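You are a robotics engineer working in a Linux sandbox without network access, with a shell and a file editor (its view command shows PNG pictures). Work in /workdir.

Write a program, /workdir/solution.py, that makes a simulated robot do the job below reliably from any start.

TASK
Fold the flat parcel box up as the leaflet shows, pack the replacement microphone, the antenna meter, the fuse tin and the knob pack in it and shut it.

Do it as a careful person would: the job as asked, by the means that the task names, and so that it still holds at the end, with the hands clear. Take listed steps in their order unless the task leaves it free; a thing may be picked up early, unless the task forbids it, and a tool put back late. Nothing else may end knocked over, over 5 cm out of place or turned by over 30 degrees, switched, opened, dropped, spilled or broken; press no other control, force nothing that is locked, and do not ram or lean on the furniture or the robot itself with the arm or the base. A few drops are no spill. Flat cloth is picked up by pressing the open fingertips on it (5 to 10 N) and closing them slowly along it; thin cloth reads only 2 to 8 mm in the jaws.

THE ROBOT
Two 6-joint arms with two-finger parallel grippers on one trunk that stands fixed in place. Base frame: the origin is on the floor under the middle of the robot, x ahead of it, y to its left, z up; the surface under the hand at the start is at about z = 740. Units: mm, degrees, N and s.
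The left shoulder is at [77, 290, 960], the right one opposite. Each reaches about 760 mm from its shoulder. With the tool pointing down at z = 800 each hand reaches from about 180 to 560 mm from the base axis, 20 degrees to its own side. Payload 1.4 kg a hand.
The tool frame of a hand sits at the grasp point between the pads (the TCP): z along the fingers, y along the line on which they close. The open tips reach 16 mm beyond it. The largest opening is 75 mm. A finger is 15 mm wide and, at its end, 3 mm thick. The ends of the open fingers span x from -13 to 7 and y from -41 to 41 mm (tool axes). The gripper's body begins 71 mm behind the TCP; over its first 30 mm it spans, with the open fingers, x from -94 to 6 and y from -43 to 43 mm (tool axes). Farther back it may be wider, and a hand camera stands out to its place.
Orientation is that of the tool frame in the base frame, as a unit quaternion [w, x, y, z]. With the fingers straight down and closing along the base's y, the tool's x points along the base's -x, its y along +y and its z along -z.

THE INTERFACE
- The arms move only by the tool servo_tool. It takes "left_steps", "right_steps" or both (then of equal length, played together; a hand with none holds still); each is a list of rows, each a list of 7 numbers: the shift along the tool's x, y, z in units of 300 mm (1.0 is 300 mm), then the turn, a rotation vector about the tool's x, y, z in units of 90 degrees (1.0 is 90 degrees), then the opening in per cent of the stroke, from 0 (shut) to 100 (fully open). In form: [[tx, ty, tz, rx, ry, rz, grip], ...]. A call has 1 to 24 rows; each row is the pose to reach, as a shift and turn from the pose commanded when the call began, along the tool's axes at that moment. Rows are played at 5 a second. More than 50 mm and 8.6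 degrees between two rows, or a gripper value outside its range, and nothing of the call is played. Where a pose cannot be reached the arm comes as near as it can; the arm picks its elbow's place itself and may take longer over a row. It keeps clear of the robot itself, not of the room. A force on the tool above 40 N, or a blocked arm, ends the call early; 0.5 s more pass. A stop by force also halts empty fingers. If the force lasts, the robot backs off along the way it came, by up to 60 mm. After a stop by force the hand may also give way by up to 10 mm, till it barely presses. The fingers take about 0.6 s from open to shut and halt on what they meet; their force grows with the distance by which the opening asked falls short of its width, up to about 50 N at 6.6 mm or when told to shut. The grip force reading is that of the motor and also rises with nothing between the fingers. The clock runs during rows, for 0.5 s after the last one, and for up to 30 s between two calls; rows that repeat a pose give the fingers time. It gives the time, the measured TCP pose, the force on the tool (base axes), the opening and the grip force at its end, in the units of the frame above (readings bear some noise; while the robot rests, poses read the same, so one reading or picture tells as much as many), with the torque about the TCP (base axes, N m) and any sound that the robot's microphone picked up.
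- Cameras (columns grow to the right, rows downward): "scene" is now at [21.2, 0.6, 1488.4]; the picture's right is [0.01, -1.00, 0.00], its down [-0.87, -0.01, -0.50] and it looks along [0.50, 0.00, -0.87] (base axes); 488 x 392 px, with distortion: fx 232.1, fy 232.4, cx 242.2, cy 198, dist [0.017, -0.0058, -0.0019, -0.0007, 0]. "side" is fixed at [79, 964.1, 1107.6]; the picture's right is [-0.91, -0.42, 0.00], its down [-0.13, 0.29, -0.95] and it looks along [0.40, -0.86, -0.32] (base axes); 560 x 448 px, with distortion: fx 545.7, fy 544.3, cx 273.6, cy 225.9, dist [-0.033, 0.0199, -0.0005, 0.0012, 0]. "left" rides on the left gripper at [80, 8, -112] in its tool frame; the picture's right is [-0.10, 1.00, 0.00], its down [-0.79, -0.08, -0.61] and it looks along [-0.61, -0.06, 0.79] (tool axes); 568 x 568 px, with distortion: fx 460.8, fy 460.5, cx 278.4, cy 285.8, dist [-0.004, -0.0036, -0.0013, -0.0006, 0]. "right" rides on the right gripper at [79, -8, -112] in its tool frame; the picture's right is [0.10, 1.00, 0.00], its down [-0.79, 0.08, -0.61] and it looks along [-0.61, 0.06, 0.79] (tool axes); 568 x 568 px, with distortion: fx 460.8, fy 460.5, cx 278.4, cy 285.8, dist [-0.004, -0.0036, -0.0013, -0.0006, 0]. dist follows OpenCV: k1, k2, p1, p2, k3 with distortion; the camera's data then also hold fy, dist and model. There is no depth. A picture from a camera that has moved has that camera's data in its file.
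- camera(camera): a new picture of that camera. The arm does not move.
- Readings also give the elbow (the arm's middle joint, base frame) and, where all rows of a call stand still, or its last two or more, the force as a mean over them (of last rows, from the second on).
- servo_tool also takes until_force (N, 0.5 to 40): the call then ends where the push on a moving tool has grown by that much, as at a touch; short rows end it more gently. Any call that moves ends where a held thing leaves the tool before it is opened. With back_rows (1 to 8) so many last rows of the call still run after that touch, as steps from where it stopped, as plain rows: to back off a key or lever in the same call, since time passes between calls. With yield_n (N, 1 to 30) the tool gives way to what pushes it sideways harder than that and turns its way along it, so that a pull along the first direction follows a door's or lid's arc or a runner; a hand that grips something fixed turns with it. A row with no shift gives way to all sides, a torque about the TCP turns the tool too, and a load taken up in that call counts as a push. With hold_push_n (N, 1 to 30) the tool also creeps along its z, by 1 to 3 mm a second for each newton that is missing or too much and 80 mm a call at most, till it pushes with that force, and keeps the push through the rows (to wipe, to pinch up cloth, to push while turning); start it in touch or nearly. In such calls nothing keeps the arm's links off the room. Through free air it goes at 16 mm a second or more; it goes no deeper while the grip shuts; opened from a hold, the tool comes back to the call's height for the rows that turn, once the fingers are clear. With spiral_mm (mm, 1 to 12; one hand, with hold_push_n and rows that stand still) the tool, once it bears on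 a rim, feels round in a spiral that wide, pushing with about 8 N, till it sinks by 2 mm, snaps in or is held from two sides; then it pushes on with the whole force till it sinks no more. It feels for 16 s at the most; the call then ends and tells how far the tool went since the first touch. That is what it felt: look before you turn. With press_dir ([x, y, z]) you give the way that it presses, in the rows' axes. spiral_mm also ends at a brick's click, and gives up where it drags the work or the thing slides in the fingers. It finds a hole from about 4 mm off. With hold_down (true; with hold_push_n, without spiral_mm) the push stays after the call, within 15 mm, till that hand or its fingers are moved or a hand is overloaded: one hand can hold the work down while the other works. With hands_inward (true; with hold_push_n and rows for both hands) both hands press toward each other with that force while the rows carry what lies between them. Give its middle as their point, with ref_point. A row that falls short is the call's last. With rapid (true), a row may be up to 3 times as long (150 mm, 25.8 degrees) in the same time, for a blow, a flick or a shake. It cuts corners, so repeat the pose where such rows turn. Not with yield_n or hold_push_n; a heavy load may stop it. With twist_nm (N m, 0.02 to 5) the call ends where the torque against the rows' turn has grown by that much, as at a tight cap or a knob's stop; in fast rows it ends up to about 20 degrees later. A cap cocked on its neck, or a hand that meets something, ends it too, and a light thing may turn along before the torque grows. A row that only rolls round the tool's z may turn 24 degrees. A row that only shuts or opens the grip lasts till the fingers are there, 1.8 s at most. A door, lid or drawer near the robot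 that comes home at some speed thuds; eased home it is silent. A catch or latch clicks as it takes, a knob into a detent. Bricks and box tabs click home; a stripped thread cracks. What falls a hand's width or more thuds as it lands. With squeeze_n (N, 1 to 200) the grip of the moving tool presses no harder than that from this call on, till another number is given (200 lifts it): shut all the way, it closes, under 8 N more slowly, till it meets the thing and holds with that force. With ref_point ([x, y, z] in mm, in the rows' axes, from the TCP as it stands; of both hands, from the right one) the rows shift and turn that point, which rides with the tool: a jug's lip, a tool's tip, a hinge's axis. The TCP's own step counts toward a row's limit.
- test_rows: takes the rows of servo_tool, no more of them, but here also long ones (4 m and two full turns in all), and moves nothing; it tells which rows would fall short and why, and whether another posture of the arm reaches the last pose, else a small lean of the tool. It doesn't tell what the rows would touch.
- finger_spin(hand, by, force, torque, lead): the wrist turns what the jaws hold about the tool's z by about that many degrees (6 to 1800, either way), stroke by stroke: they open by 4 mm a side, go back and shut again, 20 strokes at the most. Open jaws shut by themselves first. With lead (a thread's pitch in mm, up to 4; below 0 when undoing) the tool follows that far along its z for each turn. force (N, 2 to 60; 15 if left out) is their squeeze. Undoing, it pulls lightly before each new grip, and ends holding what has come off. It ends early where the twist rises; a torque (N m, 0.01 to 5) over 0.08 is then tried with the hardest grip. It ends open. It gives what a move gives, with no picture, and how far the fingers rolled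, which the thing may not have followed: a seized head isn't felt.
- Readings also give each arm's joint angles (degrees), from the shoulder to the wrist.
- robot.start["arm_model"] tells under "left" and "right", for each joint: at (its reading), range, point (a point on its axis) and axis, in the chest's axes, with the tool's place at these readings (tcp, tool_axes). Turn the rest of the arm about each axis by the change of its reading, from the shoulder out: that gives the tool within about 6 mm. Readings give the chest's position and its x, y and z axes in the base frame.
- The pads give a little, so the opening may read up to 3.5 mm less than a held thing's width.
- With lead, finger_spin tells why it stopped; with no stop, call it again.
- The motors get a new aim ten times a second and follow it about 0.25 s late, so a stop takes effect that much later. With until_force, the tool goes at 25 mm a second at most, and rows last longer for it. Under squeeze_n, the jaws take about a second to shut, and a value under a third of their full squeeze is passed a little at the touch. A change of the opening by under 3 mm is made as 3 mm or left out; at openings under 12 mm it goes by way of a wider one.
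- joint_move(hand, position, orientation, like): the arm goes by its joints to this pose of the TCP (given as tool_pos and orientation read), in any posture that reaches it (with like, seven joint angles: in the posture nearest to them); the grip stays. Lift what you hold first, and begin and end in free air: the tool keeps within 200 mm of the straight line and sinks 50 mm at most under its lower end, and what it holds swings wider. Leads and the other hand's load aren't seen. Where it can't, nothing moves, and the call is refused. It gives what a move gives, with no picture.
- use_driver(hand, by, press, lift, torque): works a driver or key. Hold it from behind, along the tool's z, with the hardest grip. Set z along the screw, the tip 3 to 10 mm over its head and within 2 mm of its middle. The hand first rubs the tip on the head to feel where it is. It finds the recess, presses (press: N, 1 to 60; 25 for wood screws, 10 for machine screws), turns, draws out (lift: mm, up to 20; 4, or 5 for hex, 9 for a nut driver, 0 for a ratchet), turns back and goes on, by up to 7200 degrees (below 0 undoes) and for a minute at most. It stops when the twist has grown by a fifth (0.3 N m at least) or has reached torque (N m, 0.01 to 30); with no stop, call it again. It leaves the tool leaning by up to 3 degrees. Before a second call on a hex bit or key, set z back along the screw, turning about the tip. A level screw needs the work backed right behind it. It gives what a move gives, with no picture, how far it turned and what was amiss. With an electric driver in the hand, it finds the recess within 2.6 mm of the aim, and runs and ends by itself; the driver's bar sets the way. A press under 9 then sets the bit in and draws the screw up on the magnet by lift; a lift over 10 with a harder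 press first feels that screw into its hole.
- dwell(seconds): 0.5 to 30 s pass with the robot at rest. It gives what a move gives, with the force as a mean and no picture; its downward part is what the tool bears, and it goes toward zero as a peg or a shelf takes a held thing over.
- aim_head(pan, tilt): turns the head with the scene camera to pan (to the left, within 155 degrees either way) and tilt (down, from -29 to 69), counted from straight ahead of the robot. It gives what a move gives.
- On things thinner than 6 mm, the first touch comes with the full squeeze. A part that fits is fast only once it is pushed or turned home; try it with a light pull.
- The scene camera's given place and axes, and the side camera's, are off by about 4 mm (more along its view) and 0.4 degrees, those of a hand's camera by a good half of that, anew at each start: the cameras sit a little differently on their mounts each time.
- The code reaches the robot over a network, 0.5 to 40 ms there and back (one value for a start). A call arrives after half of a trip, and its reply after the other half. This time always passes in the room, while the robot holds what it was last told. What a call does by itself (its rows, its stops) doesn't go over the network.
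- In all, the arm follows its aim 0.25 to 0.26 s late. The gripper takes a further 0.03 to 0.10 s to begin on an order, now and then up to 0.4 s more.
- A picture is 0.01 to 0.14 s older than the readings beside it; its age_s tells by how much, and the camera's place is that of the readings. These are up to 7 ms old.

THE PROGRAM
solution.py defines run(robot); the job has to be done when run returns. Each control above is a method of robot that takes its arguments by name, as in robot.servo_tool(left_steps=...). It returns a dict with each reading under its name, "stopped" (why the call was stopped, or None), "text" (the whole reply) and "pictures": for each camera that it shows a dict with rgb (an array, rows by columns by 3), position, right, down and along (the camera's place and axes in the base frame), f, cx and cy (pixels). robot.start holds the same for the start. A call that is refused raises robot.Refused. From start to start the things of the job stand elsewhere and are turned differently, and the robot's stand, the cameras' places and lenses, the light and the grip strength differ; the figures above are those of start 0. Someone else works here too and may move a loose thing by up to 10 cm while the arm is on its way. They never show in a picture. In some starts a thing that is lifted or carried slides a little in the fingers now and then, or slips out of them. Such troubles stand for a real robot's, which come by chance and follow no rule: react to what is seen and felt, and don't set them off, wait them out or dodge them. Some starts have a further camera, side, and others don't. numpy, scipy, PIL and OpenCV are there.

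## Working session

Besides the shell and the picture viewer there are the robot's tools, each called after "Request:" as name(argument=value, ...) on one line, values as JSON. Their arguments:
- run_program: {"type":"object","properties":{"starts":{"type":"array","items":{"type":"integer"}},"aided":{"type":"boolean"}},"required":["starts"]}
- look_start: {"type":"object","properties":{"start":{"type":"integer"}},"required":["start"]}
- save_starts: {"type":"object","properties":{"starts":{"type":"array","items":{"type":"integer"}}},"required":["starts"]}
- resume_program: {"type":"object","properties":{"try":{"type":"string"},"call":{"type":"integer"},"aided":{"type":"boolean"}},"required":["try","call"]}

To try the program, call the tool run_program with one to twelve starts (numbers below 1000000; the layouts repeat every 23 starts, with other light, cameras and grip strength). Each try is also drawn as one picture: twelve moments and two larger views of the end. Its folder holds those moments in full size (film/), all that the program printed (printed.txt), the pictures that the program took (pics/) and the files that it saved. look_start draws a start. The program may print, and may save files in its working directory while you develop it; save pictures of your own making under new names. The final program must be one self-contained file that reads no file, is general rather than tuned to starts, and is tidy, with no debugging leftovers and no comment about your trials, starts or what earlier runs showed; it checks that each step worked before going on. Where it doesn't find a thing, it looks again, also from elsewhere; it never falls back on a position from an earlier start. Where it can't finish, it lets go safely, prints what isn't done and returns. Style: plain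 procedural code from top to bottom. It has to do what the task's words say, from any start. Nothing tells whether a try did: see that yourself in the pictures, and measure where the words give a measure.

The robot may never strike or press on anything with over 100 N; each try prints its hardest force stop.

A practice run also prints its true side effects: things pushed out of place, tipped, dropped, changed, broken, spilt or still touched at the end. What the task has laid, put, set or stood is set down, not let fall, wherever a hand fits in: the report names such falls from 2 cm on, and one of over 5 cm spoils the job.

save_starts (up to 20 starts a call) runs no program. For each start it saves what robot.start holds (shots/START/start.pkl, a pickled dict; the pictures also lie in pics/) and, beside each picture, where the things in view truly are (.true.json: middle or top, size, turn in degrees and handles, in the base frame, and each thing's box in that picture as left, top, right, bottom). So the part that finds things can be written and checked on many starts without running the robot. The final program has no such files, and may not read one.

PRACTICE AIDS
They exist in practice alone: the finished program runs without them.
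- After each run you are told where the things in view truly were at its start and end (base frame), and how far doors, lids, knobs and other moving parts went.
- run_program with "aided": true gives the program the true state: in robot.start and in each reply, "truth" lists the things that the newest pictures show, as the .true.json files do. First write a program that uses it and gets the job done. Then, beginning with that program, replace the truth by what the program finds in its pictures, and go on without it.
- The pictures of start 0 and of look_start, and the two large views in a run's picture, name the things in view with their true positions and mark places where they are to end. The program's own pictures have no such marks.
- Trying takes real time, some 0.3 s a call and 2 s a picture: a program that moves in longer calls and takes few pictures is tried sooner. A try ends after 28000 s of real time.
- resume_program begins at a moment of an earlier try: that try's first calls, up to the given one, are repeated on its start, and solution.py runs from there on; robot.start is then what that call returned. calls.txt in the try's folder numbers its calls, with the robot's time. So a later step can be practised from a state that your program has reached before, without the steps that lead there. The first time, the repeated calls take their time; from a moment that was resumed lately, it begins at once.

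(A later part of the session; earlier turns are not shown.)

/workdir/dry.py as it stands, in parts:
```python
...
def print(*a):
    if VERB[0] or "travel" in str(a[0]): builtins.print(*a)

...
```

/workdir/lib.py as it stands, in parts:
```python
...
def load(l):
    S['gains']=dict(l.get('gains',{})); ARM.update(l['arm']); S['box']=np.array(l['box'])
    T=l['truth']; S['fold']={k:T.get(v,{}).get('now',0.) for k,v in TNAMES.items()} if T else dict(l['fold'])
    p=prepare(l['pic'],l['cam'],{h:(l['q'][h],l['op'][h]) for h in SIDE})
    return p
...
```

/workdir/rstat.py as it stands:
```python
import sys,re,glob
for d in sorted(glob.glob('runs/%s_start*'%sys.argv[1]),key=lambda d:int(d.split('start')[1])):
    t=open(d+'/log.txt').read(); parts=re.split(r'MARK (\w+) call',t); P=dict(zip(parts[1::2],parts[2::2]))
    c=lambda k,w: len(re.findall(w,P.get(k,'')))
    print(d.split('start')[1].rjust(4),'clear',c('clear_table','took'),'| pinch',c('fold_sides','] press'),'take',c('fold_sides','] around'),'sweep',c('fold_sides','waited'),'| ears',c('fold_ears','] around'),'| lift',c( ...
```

```bash
cd /workdir && cat src/f_lid.py src/z_run.py src/dbg.py
```

```text
# ---------------------------------------------------------------- the lid

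STATIONS = {'lid': (402, 77, 8), 'wings': (405, 70, 27), 'flap': (405, 110, -3), 'shut': (393, 66, 5)}
LID_GRIP = ([-15, 319, 0], [.34, -.94, 0], -X)      # on the flat blank: the place, the fingers' way, the camera's side
FLAP_GRIP = ([-22, 319, 0], [.5, -.866, 0], -X)


def wall_pose():
    return front_pose(-75.8, 42, 0)


def carry_box(station):
    """Slide the box by its front wall to a station and press it onto the table there."""
    hand = 'right'
    park('left')
    if ARM[hand]['force'].any():
        move(hand, (where(hand), None), rows=3)
    else:
        grab(hand, wall_pose, 45, {}, 9, 40)
    before, stops = S['box'].copy(), []
    slip = where(hand) - wall_pose()[0]
    for share in np.linspace(0, 1, 9)[1:]:
        S['box'] = before + (STATIONS[station] - before) * share
        p, R = wall_pose()
        stops.append((p + slip, R))
    move(hand, *stops, step=12, angle=3)
    settle(hand, within=2)
    move(hand, (None, None), force=(0, 0, -12), rows=5)
    st(hand, 'carried')


def lid_ranges(*names):
    return {key: span for name in ('back', 'lid') + names for key, span in about(name, 16).items()}


def take(name, grip, gap, ranges, **angles):
    grab('left', lambda: on_panel(name, *grip, **angles), gap, ranges, back=60)
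    S['fold'].update(angles)


def bend(name, grip, angles, force=(0, 0, 0)):
    """Move the panel in the left hand's fingers so that the creases come to these angles."""
    start = {key: S['fold'][key] for key in angles}
    count = int(max(abs(angles[key] - start[key]) for key in angles) / 5) + 1
    stops = [on_panel(name, *grip, **{key: start[key] + (angles[key] - start[key]) * i / count for key in angles})
             for i in range(1, count + 1)]
    move('left', *stops, step=14, force=force)
    S['fold'].update(angles)


def raise_lid():
    """Lift the lid by its flap, crease the back wall and then the lid."""
    hand = 'left'
    pinch_up('flap', (-10, 288.3, 0), (0, 1, 0), (-1, 0, 0), 53, 27, back=12)
    take('flap', LID_GRIP, 46, about('flap', 12), flap=46)
    bend('flap', LID_GRIP, dict(back=20, flap=35, lid=3))
    for back, lid, flap in (45, 6, 22), (70, 9, 10), (90, 14, 0):
        bend('flap', LID_GRIP, dict(back=back, flap=flap, lid=lid), 2 * rot(way(1, 0, 0), back) @ way(0, 1, 0))
    move(hand, (None, None), force=way(0, -1.2, 2), rest=2)
    call('dwell', seconds=4)
    st(hand, 'back set')
    ARM[hand]['force'] = way(0, -.5, -6)
    for back, lid, flap in (82, 22, 3), (76, 27, 6), (66, 36, 8), (56, 46, 10), (48, 54, 10), (44, 58, 10), (44, 58, 10):
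        S['fold'].update(back=back, lid=lid, flap=flap)
        steer(hand, on_panel('flap', *LID_GRIP), most=14, step=5, rows=3)
        st(hand, 'lid')
    call('dwell', seconds=4)
    bend('flap', LID_GRIP, dict(back=45, lid=28, flap=15))
    let_go(hand)
    inspect(hand, {'back': (5, 70), 'lid': (0, 60), 'flap': (-10, 50)})
    if S['fold']['back'] < 22 or S['fold']['lid'] < 10:
        raise GiveUp('the lid does not stay up')


def fold_wing(e):
    hand, name = 'left', ENDS[e] + ' wing'
    grip = ([e * 133, 247, 0], -Y, -e * X)
    for most in (156, 160, 163):
        now = int(S['fold'][name])
        first = max(range(now, now + 40, 2), key=lambda a: min(4, room_at(hand, *on_panel(name, *grip, **{name: a}))))
        take(name, grip, 66 if now < 40 else 44, lid_ranges(), **{name: first})
        for back, lid, angle in (50, 24, max(80, first)), (55, 26, 130), (58, 28, most):
            bend(name, grip, {'back': back, 'lid': lid, name: angle})
        call('dwell', seconds=4)
        st(hand, 'wing')
        held = opening(hand) > 1.2
        bend(name, grip, {'back': 45, 'lid': 22, name: springs_to(most)})
        let_go(hand)
        inspect(hand, {name: (0, 115), **lid_ranges()})
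        if held and S['fold'][name] > 68:
            S['fold'][name] = 88
            return
    raise GiveUp('the %s does not stay in' % name)


def fold_flap():
    hand = 'left'
    for _ in range(3):
        take('flap', FLAP_GRIP, 66, {**lid_ranges(), **about('flap', 25)})
        bend('flap', FLAP_GRIP, dict(back=20, flap=max(50, S['fold']['flap']), lid=24))
        bend('flap', FLAP_GRIP, dict(back=13, flap=104, lid=24), way(0, 3, 1))
        call('dwell', seconds=4)
        st(hand, 'flap')
        bend('flap', FLAP_GRIP, dict(back=30, lid=30, flap=58))
        let_go(hand)
        inspect(hand, {**lid_ranges(), 'flap': (0, 80)})
        if S['fold']['flap'] > 40:
            return
    raise GiveUp('the flap does not stay in')


def fold_lid():
    carry_box('lid')
    raise_lid()
    carry_box('wings')
    for e in ENDS:
        fold_wing(e)
    carry_box('flap')
    fold_flap()
    carry_box('shut')
    let_go('right', 36, 60)


def lid_pose(back, lid, s, aside=0.):
    """The left hand's pose with its shut fingertips on the outside of the lid, s from its crease."""
    p = on_panel('lid', [0, 140.2 + s, -3.5 - aside], -Y, -X, back=back, lid=lid)[0]
    lean = np.interp(back + lid, (50, 100, 180), (70, 45, 35))
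    return p, rot(way(0, 1, 0), -28) @ tilted(way(-1, 0, 0), way(0, 1, 0), lean)


def flap_pose(lid, flap, aside=0.):
    """The right hand's pose with the side of its shut fingers at the flap's edge."""
    edge = on_panel('flap', [0, 341.3, 0], -Y, -X, back=90, lid=lid, flap=flap)[0]
    return edge + way(0, -5 - aside, -12), front_pose(0, 0, 6)[1]


def shut_lid():
    """The left hand brings the lid over while the right one steadies the box and then tucks the flap in."""
    hand = 'left'
    move('right', approach('right', lambda: front_pose(-92, 50, 40, 0), 40, 0, {}), step=10)
    settle('right', within=2)
    move('right', front_pose(-82.5, 50, 40, 0), step=3)
    st('right', 'stop')
    behind = lambda: lid_pose(S['fold']['back'], S['fold']['lid'], 25, 8)
    p, R = behind()
    travel(hand, p - 45 * R[:, 2], R, 0)
    move(hand, behind(), step=10)
    settle(hand, within=2)
    back, lid = S['fold']['back'], S['fold']['lid']
    for share in np.linspace(0, 1, 6):
        steer(hand, lid_pose(back + (90 - back) * share, lid + 9 * share, 25), step=8)
    st(hand, 'raise')
    for angle, s in zip(np.linspace(lid + 9, 58, 6), (28, 40, 55, 70, 85, 95)):
        steer(hand, lid_pose(90, angle, s), step=6)
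    st(hand, 'lid')
    S['fold'].update(back=90, lid=58)
    move('right', front_pose(-125, 60, 40, 0), flap_pose(58, S['fold']['flap'], 35), step=12)
    settle('right', within=3)
    look('right', {**about('lid', 12), **about('flap', 20)}, 3)
    flap = S['fold']['flap']
    move('right', flap_pose(58, flap, 8), step=12)
    for angle in np.linspace(flap, 106, 7):
        steer('right', flap_pose(58, angle), step=4)
    st('right', 'flap')
    for lid in 62, 66, 70, 74:
        steer(hand, lid_pose(90, lid, 95), step=4)
        steer('right', front_pose(-66, 77, 6, 0), step=4)
    st(hand, 'in')
    S['fold'].update(lid=74, flap=99)
    move('right', front_pose(-120, 82, 15, 0), step=8)
    look('right', {**about('lid', 14), 'flap': (30, 115)}, 3)
    for lid in 80, 85, 88, 90, 90:
        steer(hand, lid_pose(90, lid, 100), most=12, step=4)
        st(hand, 'down')
    call('dwell', seconds=4)
    S['fold'].update(lid=90, flap=90)
    lift_off(hand)
    park('right')
    inspect(hand, {'lid': (60, 100)})
    st(hand, 'shut')
    if S['fold']['lid'] < 84:
        raise GiveUp('the lid does not stay shut')


# ---------------------------------------------------------------- the job

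def get_ready():
    survey()
    foot = np.interp([60, 300], S['leaflet'][:, 1], S['leaflet'][:, 0]).min()
    S.update(work=np.array([np.clip(foot - 180, 384, 396), 175, 0.]), packed=set())


def withdraw():
    """Set down whatever is held, open the fingers and take the hands away."""
    for hand in SIDE:
        try:
            if where(hand)[2] < TABLE + 130 or opening(hand) < 12:
                let_go(hand, min(75, opening(hand) + 25))
            park(hand)
        except (GiveUp, S['robot'].Refused) as reason:
            print('The %s hand could not be taken away: %s.' % (hand, reason))


STEPS = [(get_ready, 'finding the box'), (clear_table, 'making room'), (fold_sides, 'folding the sides'),
         (fold_ears, 'folding the ears'), (fold_front, 'folding the front wall'), (fold_lid, 'folding the lid'),
         (pack, 'packing'), (shut_lid, 'shutting the box')]


def run(robot):
    begin(robot)
    for index, (step, title) in enumerate(STEPS):
        try:
            step()
        except (GiveUp, robot.Refused) as reason:
            print('Stopped because %s. Not done: %s.' % (reason, ', '.join(title for _, title in STEPS[index:])))
            break
    withdraw()

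# ---- dev helpers
import pickle, os, time, sys
np.set_printoptions(precision=1, suppress=True, linewidth=200)
LOG = []; CALLS = []; TRUTH = {}; SHOWN = {}
START = int(os.getcwd().split('start')[-1].split('_')[0]) if 'start' in os.getcwd() else -1
import builtins, glob, traceback
def print(*a, **k):
    with open('log.txt', 'a') as f: builtins.print(*a, file=f)
_call = call
def call(name, **a):
    r = _call(name, **a); S['n'] = S.get('n', 0) + 1
    for t in r.get('truth', []): TRUTH[t['name'].replace('flat parcel box', '').strip() or 'box'] = dict(t, at=S['read']['t'])
    if name == 'servo_tool':
        CALLS.append({h: (ARM[h]['told'], ARM[h]['q'], ARM[h]['way'], joints(h), r[h + '_wrist_force'], r[h + '_moment'], ARM[h]['push']) for h in SIDE})
    extra = [(k, v) for k, v in r.items() if not any(w in k for w in ('tool_pos', 'orientation', 'force', 'moment', 'opening', 'joint', 'elbow', 'chest', 'head', 'truth', 'pictures', 'text', 'stopped', 'taken', 'so far')) and k != 't']
    if extra or r['stopped']: print('  NOTE', S['n'], r['stopped'], extra)
    if name == 'camera':
        c = a['camera']
        if c in r['pictures']: LOG.append(dict(n=S['n'], cam=c, pic=r['pictures'][c], q={h: joints(h) for h in SIDE}, op={h: opening(h) for h in SIDE}, arm=pickle.loads(pickle.dumps(ARM)), truth=dict(TRUTH), tag=S.get('tag'), gains=S['gains'], box=pickle.loads(pickle.dumps(S.get('box'))), fold=dict(S.get('fold', {}))))
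    return r
def dump():
    pickle.dump(LOG, open('log.pkl', 'wb')); pickle.dump(CALLS, open('calls.pkl', 'wb'))
def mark(name):
    pickle.dump(({k: v for k, v in S.items() if k != 'robot'}, ARM, TRUTH), open('ck_%s.pkl' % name, 'wb')); print('MARK', name, 'call', S['n'], 't', S['read']['t'])
def restore(robot, path):
    s, a, t = pickle.load(open(path, 'rb')); t = {k: dict(v, at=0) for k, v in t.items()}; S.update(s); ARM.update(a); TRUTH.update(t); S['robot'] = robot
    for h in SIDE: ARM[h].setdefault('adrift', False)
def ang():
    s = ' '.join(''.join(w[0] for w in k.split()).upper() + '=%d' % t['now'] + ('' if t['at'] > S['read']['t'] - .45 else '?') for k, t in sorted(TRUTH.items()) if 'now' in t and abs(t['now'] - SHOWN.get(k, 0)) > 1.2)
    for k, t in TRUTH.items():
        if 'now' in t and abs(t['now'] - SHOWN.get(k, 0)) > 1.2: SHOWN[k] = t['now']
    if 'box' in TRUTH:
        t = TRUTH['box']; s += ' box %s %d %d' % (np.round(t['centre']).astype(int).tolist(), t['yaw'], t['tilt'])
    return s
def st(h, tag='', point=TIP):
    c, B = place(0, 0, 0), heading()
    p, R = true_pose(h, joints(h)); w, Rw = true_pose(h, ARM[h]['q']); r = S['read']
    print(f"[{S['n']}] {tag} {h[0]}", B.T @ (p + R @ point - c), 'e', B.T @ (p + R @ point - w - Rw @ point), 'r', B.T @ turn_of(R @ Rw.T), 'f', B.T @ ARM[h]['force'], 'op', r[h + '_opening'], r[h + '_gripper_force'], ang(), 'ROOM %d' % S['room'] if S.get('room', 99) < 40 else ''); S['room'] = 99
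def peek(tag=None):
    S['tag'] = tag
    call('camera', camera='scene')
    try: call('camera', camera='side')
    except Exception: pass
    S['tag'] = None
def true_box():
    P = {'left side': (-96.5, 0), 'right side': (96.5, 0), 'front wall': (0, -79), 'back wall': (0, 79)}
    n = TRUTH['box']['at']
    A = [(0, 0)] + [P[k] for k in P if k in TRUTH and TRUTH[k]['at'] > n - 2]; B = [TRUTH['box']['centre'][:2]] + [TRUTH[k]['pivot'][:2] for k in P if k in TRUTH and TRUTH[k]['at'] > n - 2]
    A = np.array(A, float); B = np.array(B, float)
    return least_squares(lambda x: np.r_[(A @ rot(Z, x[2])[:2, :2].T + x[:2] - B).ravel(), x[2] - TRUTH['box']['yaw']], np.r_[B[0], TRUTH['box']['yaw']]).x
TNAMES = {'front': 'front wall', 'top': 'wall top', 'inner': 'inner wall', 'back': 'back wall', 'lid': 'lid', 'flap': 'lid flap'}
for _e, _n in (('near', 'left'), ('far', 'right')):
    TNAMES.update({_e + ' side': _n + ' side', _e + ' wing': _n + ' lid wing', _e + ' front ear': _n + ' front ear', _e + ' back ear': _n + ' back ear'})
def true_fold(T=None):
    T = T or TRUTH
    f = {k: T.get(v, {}).get('now', 0.) for k, v in TNAMES.items()}
    n = T['box']['at']; fresh = [k for k in ('back', 'lid', 'flap', 'near wing', 'far wing') if TNAMES[k] in T and T[TNAMES[k]]['at'] > n - 2]
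    stale = [k for k in ('back', 'lid') if k not in fresh]
    if stale and fresh:
        pose = np.r_[T['box']['centre'][:2], T['box']['yaw']]; old = np.array([S.get('fold', f)[k] for k in stale])
        def err(x):
            g = {**f, **dict(zip(stale, x))}; out = []
            for k in fresh:
                o = np.array(PANELS[k][3]); R, t = folded(k, g)
                out.append(to_room(R @ np.r_[(o.min(0) + o.max(0)) / 2, 0] + t, pose) - T[TNAMES[k]]['centre'])
            return np.r_[np.ravel(out), (x - old) / 15]
        f.update(zip(stale, least_squares(err, old).x))
    return f

def short(k): return ''.join(w[0] for w in k.split()).upper() if ' ' in k else k
def seen(camera, fit, ranges):
    if LOG: LOG[-1].update(ranges=dict(ranges), items=dict(S['items']))
    if not fit: return print('   look', S['n'], camera, 'NO FIT', ranges)
    s = '   look %d %s moved %s share %.2f n %d' % (S['n'], camera, fit['pose'] - S['box'], fit['share'], fit['count'])
    if 'box' in TRUTH:
        s += ' err %s' % (fit['pose'] - true_box()); t = true_fold()
    for k in ranges:
        s += ' %s %.0f%s u%.1f s%.1f' % (short(k), fit['fold'][k], '/%.0f' % t[k] if 'box' in TRUTH else '', fit['unsure'][k], fit['shares'][k])
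    print(s)
TITEMS = {'microphone': 'replacement microphone'}
def true_item(name):
    t = TRUTH.get(TITEMS.get(name, name))
    return None if t is None else np.r_[t['centre'][:2], t['yaw'] + 90]
def sighted(name, best, found, score):
    t = true_item(best)
    if LOG: LOG[-1].update(item=name, items=dict(S['items']))
    print('   sight', S['n'], name, '' if best == name else 'IS ' + best, found, 'score %.2f' % score, '' if t is None else 'err %s' % np.r_[(found - t)[:2], (found[2] - t[2] + 90) % 180 - 90])
def run(robot):
    begin(robot); first = 0; S['n'] = 0; note = 'DONE'
    if robot.start['t'] > 1:
        for path in sorted(glob.glob('/workdir/runs/*_start%d/ck_*.pkl' % START))[::-1]:
            s = pickle.load(open(path, 'rb'))[0]
            if abs(s['read']['t'] - robot.start['t']) < .35 and 'next' in s:
                restore(robot, path); first = [f.__name__ for f, _ in STEPS].index(S['next']); print('resumed', path); break
        else: raise Exception('no checkpoint')
    if first and 'AFTER' in globals(): AFTER()
    try:
        for step, title in STEPS[first:]:
            S['next'] = step.__name__
            if S['n']: mark(step.__name__)
            if step.__name__ == globals().get('UNTIL'): note = 'UNTIL'; break
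            step()
            if step is get_ready: print('scene', S['box'], 'table', np.array(S['table']), 'leaflet', S['leaflet'].ravel(), 'work', S['work'])
    except Exception as e:
        note = 'FAILED in %s: %r' % (S['next'], e); print(traceback.format_exc())
        try: peek('fail')
        except Exception: pass
    try:
        if note == 'DONE': withdraw(); peek('end')
    except Exception: print(traceback.format_exc())
    SHOWN.clear(); print(note, ang()); builtins.print(note, 't', S['read']['t'], 'calls', S['n'])
    dump()
```

```bash
cd /workdir && python rstat.py 060; cat lg2.sh; ./lg2.sh 060 14 799 900 | head -90
```

```text
   0 clear 1 | pinch 5 take 1 sweep 2 | ears 4 | lift 1 crease 1 roll 1 sq 2 | flap 2 grabs 5 | pack 5 | stops 0 1 0 | DONE BW=89 FW=89? IW=94? LBE=89 LFE=89? LLW=88 LS=89 L=89 LF
   1 clear 1 | pinch 4 take 1 sweep 2 | ears 4 | lift 1 crease 1 roll 1 sq 2 | flap 2 grabs 5 | pack 4 | stops 0 2 0 | DONE BW=87 FW=89? IW=92? LBE=89 LFE=89? LLW=88 LS=89 L=92 LF
   2 clear 0 | pinch 4 take 1 sweep 2 | ears 4 | lift 1 crease 1 roll 1 sq 2 | flap 2 grabs 5 | pack 4 | stops 0 0 0 | DONE BW=89 FW=89? IW=96? LBE=89 LFE=89? LLW=88 LS=89 L=90 LF
   3 clear 2 | pinch 6 take 3 sweep 2 | ears 4 | lift 1 crease 1 roll 1 sq 2 | flap 2 grabs 5 | pack 6 | stops 0 2 0 | DONE BW=87 FW=89? IW=95? LBE=89 LFE=89? LLW=88 LS=89? L=92? 
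   4 clear 0 | pinch 4 take 1 sweep 2 | ears 4 | lift 1 crease 1 roll 1 sq 2 | flap 2 grabs 5 | pack 4 | stops 1 1 0 | DONE BW=87 FW=89? IW=93? LBE=89 LFE=89? LLW=88 LS=89 L=91 LF
   5 clear 1 | pinch 4 take 1 sweep 2 | ears 4 | lift 1 crease 1 roll 1 sq 2 | flap 2 grabs 5 | pack 6 | stops 1 0 0 | DONE BW=89 FW=89? IW=97? LBE=89 LFE=89? LLW=88 LS=89 L=90 LF
   6 clear 1 | pinch 4 take 1 sweep 2 | ears 4 | lift 1 crease 1 roll 1 sq 2 | flap 2 grabs 5 | pack 5 | stops 0 2 0 | DONE BW=88 FW=89? IW=95? LBE=89 LFE=89? LLW=88 LS=89 L=93 LF
   7 clear 1 | pinch 4 take 1 sweep 2 | ears 4 | lift 1 crease 1 roll 1 sq 2 | flap 2 grabs 5 | pack 4 | stops 0 0 0 | DONE BW=90 FW=89? IW=97? LBE=89 LFE=89? LLW=88 LS=89 L=91 LF
  14 clear 2 | pinch 4 take 4 sweep 2 | ears 4 | lift 1 crease 1 roll 1 sq 2 | flap 2 grabs 5 | pack 5 | stops 0 2 0 | FAILED in pack: GiveUp('not all the things could be packed')
  16 clear 1 | pinch 4 take 1 sweep 2 | ears 4 | lift 1 crease 1 roll 1 sq 2 | flap 2 grabs 5 | pack 4 | stops 0 1 0 | DONE BW=89 FW=89? IW=95? LBE=89 LFE=89? LLW=88 LS=89 L=90 LF
  18 clear 3 | pinch 6 take 1 sweep 2 | ears 4 | lift 1 crease 1 roll 1 sq 2 | flap 4 grabs 5 | pack 4 | stops 3 1 0 | DONE BW=88 FW=89? IW=94? LBE=89 LFE=89? LLW=88 LS=89 L=92 LF
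  21 clear 2 | pinch 4 take 1 sweep 2 | ears 4 | lift 1 crease 1 roll 1 sq 2 | flap 2 grabs 5 | pack 5 | stops 1 2 1 | DONE BW=87 FW=89? IW=94? LBE=89 LFE=89? LLW=89 LS=89 L=92 LF
#!/bin/bash
# lg2.sh RUN START n0 n1 : log lines between call numbers
python - "$@" <<'P'
import sys,re
r,s,a,b=sys.argv[1:5]; n=0
for l in open('/workdir/runs/%s_start%s/log.txt'%(r,s)):
    m=re.match(r'\s*(?:\[|look |sight |NOTE |MARK \w+ call )(\d+)',l)
    if m: n=int(m.group(1))
    if int(a)<=n<=int(b):
        l=re.sub(r' r \[[^\]]*\] f',' f',l); l=re.sub(r'\[\s+','[',l); l=re.sub(r'\s+',' ',l).replace('. ',' ').replace('.]',']').replace(' f [0 0 0]','')
        l=re.sub(r' box \[(\d+), (-?\d+), \d+\]',r' B\1,\2',l); print(l[:190])
P
MARK pack call 799 t 1228.3 
 spot fuse tin [644.5 21 126 ] 0.93 
 spot knob pack [536.5 -79 -3 ] 1.01 
 spot microphone [410.5 -115 181 ] 0.72 
 spot antenna meter [682.5 -111 158 ] 0.6 
 sight 807 knob pack [535 -77 0] score 1.08 err [-3 -6 1] 
[814] around knob pack (180, 16, 0) r [127.7 -155.6 2.2] e [-1.1 -0.7 -1.4] op 63.4 0.0 FW=89 IW=92 B393,70 4 0 
[815] took r [130.8 -154.1 2.9] e [2 0.7 -0.7] op 39.3 21.3 B393,70 4 0 
[823] over r [47.8 -25 92.7] e [2 0 4.1] op 39.3 21.6 B393,70 4 0 
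 look 824 right moved [2.2 0.3 -0.1] share 0.92 n 103 err [2.2 -3.5 0.5] 
[832] down r [43.1 -22.7 8.3] e [-2.7 2.3 0.7] op 39.3 21.9 B393,70 4 0 
 sight 843 knob pack [442.2 48.3 4 ] score 1.16 err [1.2 -3.7 1 ] 
 look 843 right moved [-0.7 -0 0.1] share 0.82 n 104 err [1.5 -3.5 0.6] 
 sight 847 microphone [412 -112 180] score 0.92 err [-1 -3 0] 
[852] around microphone (0, 8, 0) r [-0.6 -178.6 7.3] e [-1.2 0.4 1.6] op 71.9 0.1 B393,70 4 0 
[853] took r [0.3 -179.2 6.9] e [-0.4 -0.1 1.2] op 46.5 21.5 B393,70 4 0 
[860] over r [-41.1 -23.7 90.4] e [1.2 -0.7 -0.3] op 46.5 22.0 B393,70 4 0 
 look 861 right moved [0.6 0.9 0 ] share 0.85 n 117 err [2.1 -2.6 0.6] 
[869] down r [-46.1 -23.9 11.8] e [-3.7 -0.9 2.1] op 46.5 21.5 B393,70 4 0 
 sight 879 microphone [353.2 38.8 186 ] score 0.88 err [0.2 -2.2 1 ] 
 look 879 right moved [-0.9 0.5 -0 ] share 0.83 n 146 err [1.2 -2.1 0.6] 
 sight 883 antenna meter [675.5 -107 159 ] score 0.58 err [-8.5 -5 1 ] 
 sight 886 antenna meter [673.5 -109 155 ] score 0.57 err [-10.5 -7 -3 ] 
[890] around antenna meter (14, 45, 0) r [266.9 -203.2 5.3] e [0.2 -2 -0.3] op 74.9 0.0 B393,70 4 0 
[891] took r [266.5 -202.1 5.4] e [-0.3 -1 -0.2] op 43.9 22.1 B393,70 4 0 
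[899] over r [180.1 -222.1 46.8] e [-2.2 -1.9 -3.8] op 43.9 22.4 B393,70 4 0 
```

```bash
cd /workdir && cat dry.py dall.sh; cat t38.py; ls shots | head -100 | tr '\n' ' '; python - <<'E'
import json,glob
for s in range(23):
    f=glob.glob(f'shots/{s}/pics/*scene*.true.json') or glob.glob(f'shots/{s}/**/*scene*.true.json',recursive=True)
    if not f: print(s,'none'); continue
    t=json.load(open(f[0]))
    t=t if isinstance(t,list) else t.get('things',t)
    print(s,[(x['name'].split()[-1],[round(v) for v in x['centre'][:2]],round(x['yaw']+90)) for x in t if x['name'] in('fuse tin','knob pack','antenna meter','replacement microphone')])
E
```

```text
exec(open("/workdir/lib.py").read())
import inspect as _insp, builtins, traceback, os
TN={'replacement microphone':'microphone','antenna meter':'antenna meter','fuse tin':'fuse tin','knob pack':'knob pack'}
def layout(i):
    f='v/lay%d.pkl'%i
    if os.path.exists(f): return pickle.load(open(f,'rb'))
    s=pickle.load(open(f'shots/{i}/start.pkl','rb'))
    class R: start=s
    begin(R)
    p=prepare(s['pictures']['scene'],'scene',{h:(joints(h),opening(h)) for h in SIDE})
    T={}
    for cam in ('side','left','right','scene'):
        if os.path.exists(f'shots/{i}/pics/000_{cam}.true.json'): T.update({t['name']:t for t in json.load(open(f'shots/{i}/pics/000_{cam}.true.json'))['things']})
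    b=T['flat parcel box']; S['box']=np.r_[b['centre'][:2],b['yaw']]
    L=T.get('box leaflet')
    s.pop('pictures')
    d=dict(start=s,box=S['box'],table=find_table(p),L=L,items={n:np.r_[T[k]['centre'][:2],T[k]['yaw']+90] for k,n in TN.items()},seen=find_leaflet(p))
    pickle.dump(d,open(f,'wb')); return d
STAT={}; VERB=[0]
def print(*a):
    if VERB[0] or "travel" in str(a[0]): builtins.print(*a)

def stack():
    f=sys._getframe(); out=[]
    while f: out.append(f.f_code.co_name); f=f.f_back
    return out
TOP=('learn_arms','clear_table','slide_blank','pinch_side','sweep_side','hold_down','fold_ear','pinch_up','roll_front','lift_front','crease_top','seat_front','carry_box','raise_lid','fold_wing','fold_flap','pack','shut_lid','fold_front','park')
def tag():
    s=stack(); t=[n for n in s if n in TOP]
    return (t[-1] if t and t[-1] in ('slide_blank','raise_lid','clear_table','pack') else t[0] if t else 'other')+('.t' if 'travel' in s else '')
def note(key,v):
    d=STAT.setdefault(tag(),{}); d[key]=min(d.get(key,999),v)
class Fake:
    class Refused(Exception): pass
    def __init__(s,start): s.start=start; s.t=0; s.n=0
    def servo_tool(s,**a):
        s.t+=.5+.2*max(len(v) for k,v in a.items() if 'steps' in k); s.n+=1
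        return dict(stopped=None,t=s.t,heard='click, click' if 'seat_front' in stack() else '')
    def dwell(s,seconds): s.t+=seconds; return dict(stopped=None,t=s.t)
    def aim_head(s,**a): return {}
OP={'left':75.,'right':75.}
_motors=motors
def motors(h): return ARM[h]['q'] if 'q' in ARM.get(h,{}) and S.get('dry') else _motors(h)
def joints(h): return motors(h)
def opening(h): return OP[h]
_play=play; _nearest=nearest
def nearest(hand,p,R,point):
    S['eased']=0; r=solve(hand,p-R@point,R)[1]
    try: return _nearest(hand,p,R,point)
    finally:
        if 'inspect' not in stack(): note('joint',r); note('-eased',-S['eased'])
def play(plans,**o):
    st_=stack()
    for h,rows in plans.items():
        g=rows[-1][1]*.75
        if g>0: OP[h]=g
        elif OP[h]>0 and not S.get('held'+h):
            fr=sys._getframe()
            while fr and fr.f_code.co_name not in ('grab','shift_item','pinch_up','roll_front','take_side','seat_front'): fr=fr.f_back
            if fr is None or 'travel' in st_: OP[h]=0.
            elif fr.f_code.co_name=='seat_front': OP[h]=9.
            elif fr.f_code.co_name=='take_side': OP[h]=2.8
            elif fr.f_code.co_name=='pinch_up': OP[h]=fr.f_locals['width']
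            elif fr.f_code.co_name=='roll_front': OP[h]=9. if 'lean' in fr.f_locals and 'angle' in fr.f_locals and fr.f_locals['angle']>150 else 0.
            else: OP[h]=fr.f_locals['width']
        S['held'+h]=g==0
        if S.get('leaflet') is not None:
            pts=leaflet_points(); its=[to_room(TOPS[n]+floor_under(q)*Z,q) for n,q in S['items'].items()]
            for row in rows[::2]+rows[-1:]:
                p,R=true_pose(h,row[2]); p=p+R@TIP
                m,r=balls(h,row[2],OP[h]); note('leaf',(cKDTree(pts).query(m)[0]-r).min())
                hull=(HULL[HULL[:,2]<0]-TIP)@R.T+p; note('table',hull[:,2].min()-TABLE); note('stand',stand_room(h,row[0],OP[h]))
                if its and 'shift_item' not in st_: note('items',hand_room(p,R,OP[h],np.vstack(its)) if hull[:,2].min()<TABLE+80 or p[2]<TABLE+60 else 60)
                if 'travel' in st_ and S.get('deep'): note('box',(cKDTree(obstacles()).query(m)[0]-r).min())
    S['room']=999
    try: return _play(plans,**o)
    finally: note('arms',S['room'])
def st(h,t='',point=TIP):
    if VERB[0]: print(t,h,heading().T@(where(h,point)-place(0,0,0)),ARM[h]['q'].round(),OP[h])
def look(camera,ranges=None,spread=5,picture=None):
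    S['robot'].t+=3
    if 'front' in (ranges or {}):
        S['lifts']=S.get('lifts',0)+1
    if 'inner' in (ranges or {}) and S['fold']['inner']>5: S['fold']['inner']=7
    if 'flap' in (ranges or {}) and 'fold_flap' in stack() and S['fold']['flap']>50: S['fold'].update(back=25,lid=33,flap=55)
    return True
def mark(n): pass
def settle(hand,point=TIP,within=1): S['robot'].t+=2
def sight(hand,name,reach=35,picture=None): return True
def photo(n): return {'hidden':np.zeros(1)}
def blot(*a): pass
def spot_items(*a): return {}
def match_item(picture,name,c,*a): return c,1.
def find_items(names):
    for h in SIDE: park(h)
    for n in names: S['items'].setdefault(n,LAY['items'][n])
    return True
def survey():
    play({hand: sweep_joints(hand, nearest(hand, *rest_pose(hand), TIP), 75) for hand in SIDE})
    S['box']=LAY['box'].copy(); x=max(to_room(np.c_[BLANK,0*BLANK[:,0]])[:,0].max()+25,555)
    S.update(table=LAY['table'],leaflet=LAY.get('leaflet',np.array([[x,S['box'][1]-130],[x,S['box'][1]+290]])),pan=15)
def start_dry(i):
    global LAY
    S.clear(); ARM.clear(); LAY=layout(i); S.clear(); ARM.clear(); STAT.clear(); OP.update(left=75.,right=75.)
    begin(Fake(LAY['start'])); S['dry']=1
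LIM={'joint':0,'-eased':-.1,'leaf':25,'table':12,'stand':16,'items':1,'arms':13,'box':8}
def report(lim=LIM):
    return ' | '.join(t+' '+' '.join('%s=%d'%(k,v) for k,v in d.items() if v<lim[k]) for t,d in STAT.items() if any(v<lim[k] for k,v in d.items()))
def snap(): return pickle.dumps(({k:v for k,v in S.items()},ARM,OP))
def back(s):
    a,b,c=pickle.loads(s); S.clear(); S.update(a); ARM.update(b); OP.update(c); STAT.clear()
def dry(i,steps=None,quiet=True):
    start_dry(i); t=time.time(); msg=''
    try:
        for f in steps or [f for f,_ in STEPS]: f()
    except GiveUp as e: msg='GIVEUP %s in %s'%(e,[x.name for x in traceback.extract_tb(e.__traceback__)][1:6])
    builtins.print(i,'t=%d calls=%d cpu=%d'%(S['robot'].t,S['robot'].n,time.time()-t),msg,report())
if __name__=='__main__':
    for i in map(int,sys.argv[1:]): dry(i)
#!/bin/bash
cd /workdir; (python dry.py 0 1 2 3 4 5 6 7 8 9 10 11 > v/d1.txt 2>&1 & python dry.py 12 13 14 15 16 17 18 19 20 21 22 > v/d2.txt 2>&1; wait); cat v/d1.txt v/d2.txt
from lib import *
L=pickle.load(open('runs/%s/log.pkl'%sys.argv[1],'rb'))
for l in L:
    if l['cam']!='right' or not int(sys.argv[2])<=l['n']<=int(sys.argv[3]): continue
    ARM.update(l['arm']); T=l['truth']; b=T['box']; S['box']=np.r_[b['centre'][:2],b['yaw']]
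    p,R=true_pose('right',l['q']['right']); out='%d tip %s'%(l['n'],((p+R@TIP-place(0,0,0))@heading()).round())
    for k in ('antenna meter','replacement microphone','fuse tin','knob pack'):
        if k in T:
            t=T[k]; out+=' %s %s y%d t%d'%(k[:3],((t['centre']-place(0,0,0))@heading()).round(),t['yaw']+90-b['yaw'],t['tilt'])
    print(out.replace('.','').replace('  ',' '))
print(T['antenna meter'],T['replacement microphone'],T.get('inside'))
0 1 10 100 101 102 103 104 105 106 107 108 109 11 110 111 112 113 114 115 116 117 118 119 12 120 121 122 123 124 125 126 127 128 129 13 130 131 132 133 134 135 136 137 138 139 14 15 16 17 18 19 2 20 21 22 23 24 25 3 4 46 5 6 7 8 9 0 [('microphone', [305, -108], 239), ('meter', [409, -63], 18), ('tin', [589, -46], 62), ('pack', [613, -221], -87)]
1 [('microphone', [436, -262], 168), ('meter', [297, -62], -75), ('tin', [442, -186], 14), ('pack', [541, -87], 126)]
2 [('microphone', [370, -126], 157), ('meter', [444, -260], 68), ('tin', [599, -144], 134), ('pack', [346, -238], 244)]
3 [('microphone', [578, -190], -69), ('meter', [294, 49], -5), ('tin', [435, -74], 66), ('pack', [554, -66], -2)]
4 [('microphone', [300, -181], -36), ('meter', [312, -282], 167), ('tin', [409, -209], 191), ('pack', [512, -138], 239)]
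5 [('microphone', [465, -310], 118), ('meter', [358, -221], 255), ('tin', [505, -173], 16), ('pack', [313, -108], 266)]
6 [('microphone', [289, -78], 6), ('meter', [350, -187], 149), ('tin', [517, -87], 115), ('pack', [634, -25], 20)]
7 [('microphone', [419, -250], -6), ('meter', [541, -155], 202), ('tin', [448, -146], 177), ('pack', [325, -83], -82)]
8 [('microphone', [595, -14], 171), ('meter', [357, -163], 239), ('tin', [638, -144], 222), ('pack', [505, -118], 18)]
9 [('microphone', [210, -207], 5), ('meter', [361, -182], -7), ('tin', [390, -312], 54), ('pack', [468, -173], 249)]
10 [('microphone', [582, -169], 260), ('meter', [353, -225], 180), ('tin', [458, -130], 228), ('pack', [464, -236], 103)]
11 [('microphone', [261, -29], 223), ('meter', [286, -146], -53), ('tin', [421, -62], 176), ('pack', [507, -37], -80)]
12 [('microphone', [268, -166], -79), ('meter', [364, -201], 267), ('tin', [603, -184], 223), ('pack', [491, -189], 176)]
13 [('microphone', [309, 97], 112), ('meter', [335, -125], -63), ('tin', [335, -30], 96), ('pack', [446, -101], 110)]
14 [('microphone', [410, -54], 152), ('meter', [684, -102], 158), ('tin', [649, 29], -52), ('pack', [546, 7], 18)]
15 [('microphone', [411, -46], -12), ('meter', [361, -134], 208), ('tin', [625, 15], -36), ('pack', [484, -162], 25)]
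16 [('microphone', [301, -159], 89), ('meter', [329, -287], 68), ('tin', [493, -176], 136), ('pack', [393, -62], 149)]
17 [('microphone', [465, -120], -62), ('meter', [296, -94], -81), ('tin', [469, -14], 226), ('pack', [585, -35], 158)]
18 [('microphone', [359, 34], 105), ('meter', [470, -102], 36), ('tin', [608, 115], 93), ('pack', [456, 4], 41)]
19 [('microphone', [326, -179], 194), ('meter', [265, -308], -75), ('tin', [443, -199], 148), ('pack', [375, -291], 222)]
20 [('microphone', [440, -13], 171), ('meter', [474, -101], 9), ('tin', [622, 25], 196), ('pack', [598, -119], 112)]
21 [('microphone', [476, -76], 71), ('meter', [313, -100], 6), ('tin', [411, 14], -88), ('pack', [494, -179], -52)]
22 [('microphone', [441, -45], 143), ('meter', [555, -88], 183), ('tin', [555, 22], -81), ('pack', [627, 59], 75)]
```

```bash
cd /workdir && for s in 0 3 5 6 21; do echo "== $s"; n=$(grep 'MARK pack' runs/060_start$s/log.txt | awk '{print $4}'); m=$(grep 'MARK shut_lid' runs/060_start$s/log.txt | awk '{print $4}'); ./lg2.sh 060 $s $n $m | grep -v ' look \|over r\|spot' | sed -e 's/ B[0-9].*//' -e 's/ r \[[^]]*\] e \[[^]]*\]//' | cut -c1-110; done
```

```text
== 0
MARK pack call 732 t 1172.8 
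 sight 740 antenna meter [420.9 -110 -3 ] score 0.79 err [-10.1 -1 0 ] 
[744] around antenna meter (180, 20, 0) op 68.0 0.1
[745] took op 43.7 22.8
[762] down op 43.7 23.9
 sight 773 antenna meter [419.6 99.9 7 ] score 0.80 err [-8.4 0.9 2 ] 
 sight 779 fuse tin [582.9 -45.7 60 ] score 1.08 err [-6.1 0.3 -2 ] 
[786] around fuse tin (180, 28, 0) op 61.7 0.1
[787] took op 37.4 23.3
[801] down op 37.4 23.1
 sight 810 fuse tin [352.8 96.1 6 ] score 0.84 err [3.8 0.1 2 ] 
 sight 815 fuse tin [343.8 96.1 6 ] score 1.14 err [-5.2 0.1 2 ] 
[822] around fuse tin (180, 8, 0) op 46.9 0.1 LBE=84
[823] took op 37.4 23.0
[837] down op 37.4 22.7
 sight 846 fuse tin [344.5 92.8 4 ] score 1.09 err [-3.5 -0.2 0 ] 
 sight 851 knob pack [601.9 -217.7 93 ] score 1.16 err [-11.1 3.3 0 ] 
[858] around knob pack (0, 16, -12) op 75.0 0.1
[859] took op 40.5 22.1
[874] down op 40.5 21.5
 sight 883 knob pack [443.2 41.7 4 ] score 1.23 err [-7.8 -0.3 0 ] 
 sight 889 microphone [294.9 -109.7 240 ] score 0.90 err [-10.1 -1.7 1 ] 
[893] around microphone (0, 8, 0) op 74.5 0.0
[894] took op 46.4 23.0
[908] down op 46.4 23.6
 sight 916 microphone [349.4 39.8 186 ] score 0.86 err [-7.6 -0.2 0 ] 
MARK shut_lid call 919 t 1392.2 
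== 3
MARK pack call 823 t 1302.4 
 sight 831 antenna meter [442.7 -196 0 ] score 0.82 err [9.7 3 2 ] 
[834] around antenna meter (180, 24, 0) op 68.0 0.1 IW=95
[835] took op 43.6 25.1
[852] down op 43.6 25.4
 sight 861 antenna meter [434.3 97.3 5 ] score 0.80 err [9.3 5.3 1 ] 
 sight 865 fuse tin [418.7 -113 -2 ] score 1.09 err [9.7 5 0 ] 
[869] around fuse tin (180, 8, 0) op 61.9 0.0
[870] took op 37.4 23.4
[884] down op 37.4 23.0
 sight 893 fuse tin [349.5 98.7 4 ] score 1.11 err [8.5 5.7 0 ] 
 sight 897 knob pack [562.9 -60 0 ] score 1.13 err [8.9 6 2 ] 
[902] around knob pack (180, 24, 0) op 65.2 0.0 LBE=83?
[903] took op 39.2 21.5
[920] down op 38.9 24.5
 sight 931 knob pack [454.8 50.2 5 ] score 1.17 err [9.8 5.2 1 ] 
 sight 936 knob pack [454.8 50.2 4 ] score 1.25 err [9.8 5.2 0 ] 
[943] around knob pack (180, 16, 0) op 49.7 0.1
 sight 949 knob pack [453.8 50.2 4 ] score 1.19 err [8.8 5.2 0 ] 
 sight 954 knob pack [454.8 51.2 4 ] score 1.23 err [9.8 6.2 0 ] 
[959] around knob pack (180, 20, 0) op 49.7 0.2
[960] took op 39.2 23.4
[977] down op 39.2 23.5
 sight 985 knob pack [444.3 43.3 4 ] score 1.16 err [7.3 4.3 0 ] 
 sight 990 microphone [588.9 -185 291 ] score 0.85 err [10.9 5 0 ] 
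[993] around microphone (180, 20, -6) op 74.9 0.0
[994] took op 45.7 23.7
[1011] down op 45.7 23.8
 sight 1020 microphone [365.2 37.5 6 ] score 0.82 err [10.2 4.5 1 ] 
MARK shut_lid call 1022 t 1529.9 
== 5
MARK pack call 676 t 1114.5 
 sight 686 antenna meter [361.6 -222 255 ] score 0.77 err [3.6 -1 0 ] 
[691] around antenna meter (0, 20, 0) op 68.0 0.1 IW=97
[692] took op 43.8 24.1
[709] down op 43.8 24.3
 sight 719 antenna meter [429.1 98.5 184 ] score 0.75 err [11.1 -1.5 -1 ] 
 sight 723 fuse tin [510.6 -176 16 ] score 1.05 err [5.6 -3 0 ] 
[727] around fuse tin (180, 8, 0) op 61.6 0.0
[728] took op 37.4 24.4
[741] down op 37.4 24.7
 sight 752 fuse tin [340.1 92 4 ] score 1.05 err [10.1 -1 -2 ] 
 sight 757 knob pack [309.3 -113 1 ] score 1.12 err [5.3 -2 0 ] 
 sight 760 knob pack [309.3 -112 1 ] score 1.12 err [5.3 -1 0 ] 
[764] around knob pack (207, 16, -6) op 75.0 0.0
[765] took op 45.1 21.6
[782] down op 42.4 22.9
 sight 790 knob pack [445.2 50.3 175 ] score 1.22 err [8.2 -1.7 -1 ] 
 sight 794 knob pack [446.2 50.3 176 ] score 1.26 err [9.2 -1.7 0 ] 
[798] around knob pack (0, 16, 0) op 49.8 0.2
[799] took op 39.4 22.6
[813] down op 39.4 22.1
 sight 821 knob pack [438 43.8 5 ] score 1.24 err [8 -1.2 0 ] 
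 sight 824 microphone [470.6 -313 117 ] score 0.87 err [5.6 -3 -1 ] 
[829] around microphone (0, 8, 0) op 72.0 0.1
[830] took op 0.0 0.0
 sight 836 microphone [499.6 -335 34 ] score 0.29 err [-52.4 -27 -90 ] 
 sight 847 microphone [557.6 -311 124 ] score 0.87 err [5.6 -3 0 ] 
[854] around microphone (0, 8, 0) op 72.0 0.1
[855] took op 46.8 23.3
[865] down op 46.8 22.9
 sight 876 microphone [353.9 37.3 184 ] score 0.89 err [7.9 -1.7 -1 ] 
MARK shut_lid call 879 t 1361.0 
== 6
MARK pack call 702 t 1148.1 
 sight 710 antenna meter [354.4 -188.3 150 ] score 0.76 err [4.4 -1.3 1 ] 
[714] around antenna meter (0, 20, 0) op 67.9 0.0
[715] took op 43.8 21.2
[732] down op 43.8 20.5
 sight 743 antenna meter [429.4 99.3 184 ] score 0.74 err [8.4 -0.7 0 ] 
 sight 749 fuse tin [522.4 -87.3 116 ] score 1.04 err [5.4 -0.3 1 ] 
[756] around fuse tin (0, 8, 0) op 62.9 0.1
[757] took op 37.4 22.4
[774] down op 37.4 22.7
 sight 782 fuse tin [340 96.8 4 ] score 1.01 err [7 1.8 0 ] 
 sight 787 microphone [441 -135 330] score 0.88 err [5 -2 0] 
[793] around microphone (180, 8, 0) op 71.9 0.0
[794] took op 46.7 23.2
[808] down op 46.7 22.8
 sight 815 microphone [356.5 42 3 ] score 0.84 err [9.5 1 -1 ] 
 sight 819 knob pack [631.4 -30.3 22 ] score 0.91 err [-2.6 -5.3 2 ] 
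[826] around knob pack (180, 40, 0) op 63.8 0.1
[827] took op 39.7 23.2
[837] down op 39.7 22.8
 sight 845 knob pack [455 -185 -2] score 1.13 err [1 -3 0] 
 sight 848 knob pack [457 -184 -2] score 1.11 err [3 -2 0] 
[851] around knob pack (180, 16, 0) op 63.8 0.1
[852] took op 39.4 23.3
[866] down op 39.4 23.2
 sight 873 knob pack [439.7 43.2 5 ] score 1.25 err [7.7 -0.8 1 ] 
MARK shut_lid call 876 t 1358.6 
== 21
MARK pack call 733 t 1179.9 
 sight 741 antenna meter [313.2 -101.8 7 ] score 0.71 err [0.2 -1.8 1 ] 
[746] around antenna meter (207, 20, -12) op 75.1 0.0
 NOTE 747 stopped in row 1 (right hand): the held thing left the tool; the commanded pose is now the measured 
[750] took op 46.2 23.7
[763] down op 45.1 24.2
 sight 774 antenna meter [429.6 103.5 3 ] score 0.64 err [-0.4 -3.5 0 ] 
 sight 778 fuse tin [377 -171 0] score 1.07 err [-1 -1 -1] 
[781] around fuse tin (180, 8, 0) op 62.1 0.2
[782] took op 37.5 21.9
[798] down op 37.3 21.7
 sight 808 fuse tin [337.4 99.4 4 ] score 0.94 err [3.4 -1.6 -1 ] 
 sight 814 knob pack [490.2 -179.8 129 ] score 1.06 err [-3.8 -0.8 1 ] 
[821] around knob pack (0, 16, 0) op 65.1 0.0
[822] took op 39.4 23.6
[837] down op 39.4 23.9
 sight 848 knob pack [449.2 50.1 4 ] score 1.22 err [3.2 -2.9 0 ] 
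 sight 851 knob pack [447.2 50.1 4 ] score 1.12 err [1.2 -2.9 0 ] 
[855] around knob pack (180, 16, 0) op 48.9 0.2
[856] took op 39.4 24.2
[868] down op 39.4 23.9
 sight 875 knob pack [442.3 50.9 6 ] score 1.19 err [3.3 -1.1 1 ] 
 sight 881 microphone [452 -100 31] score 0.86 err [2 -3 0] 
[887] around microphone (180, 8, 0) op 72.1 0.1
[888] took op 46.7 22.1
[900] down op 46.7 21.9
 sight 910 microphone [356.9 42.9 5 ] score 0.83 err [1.9 -1.1 0 ] 
MARK shut_lid call 913 t 1389.0 
```

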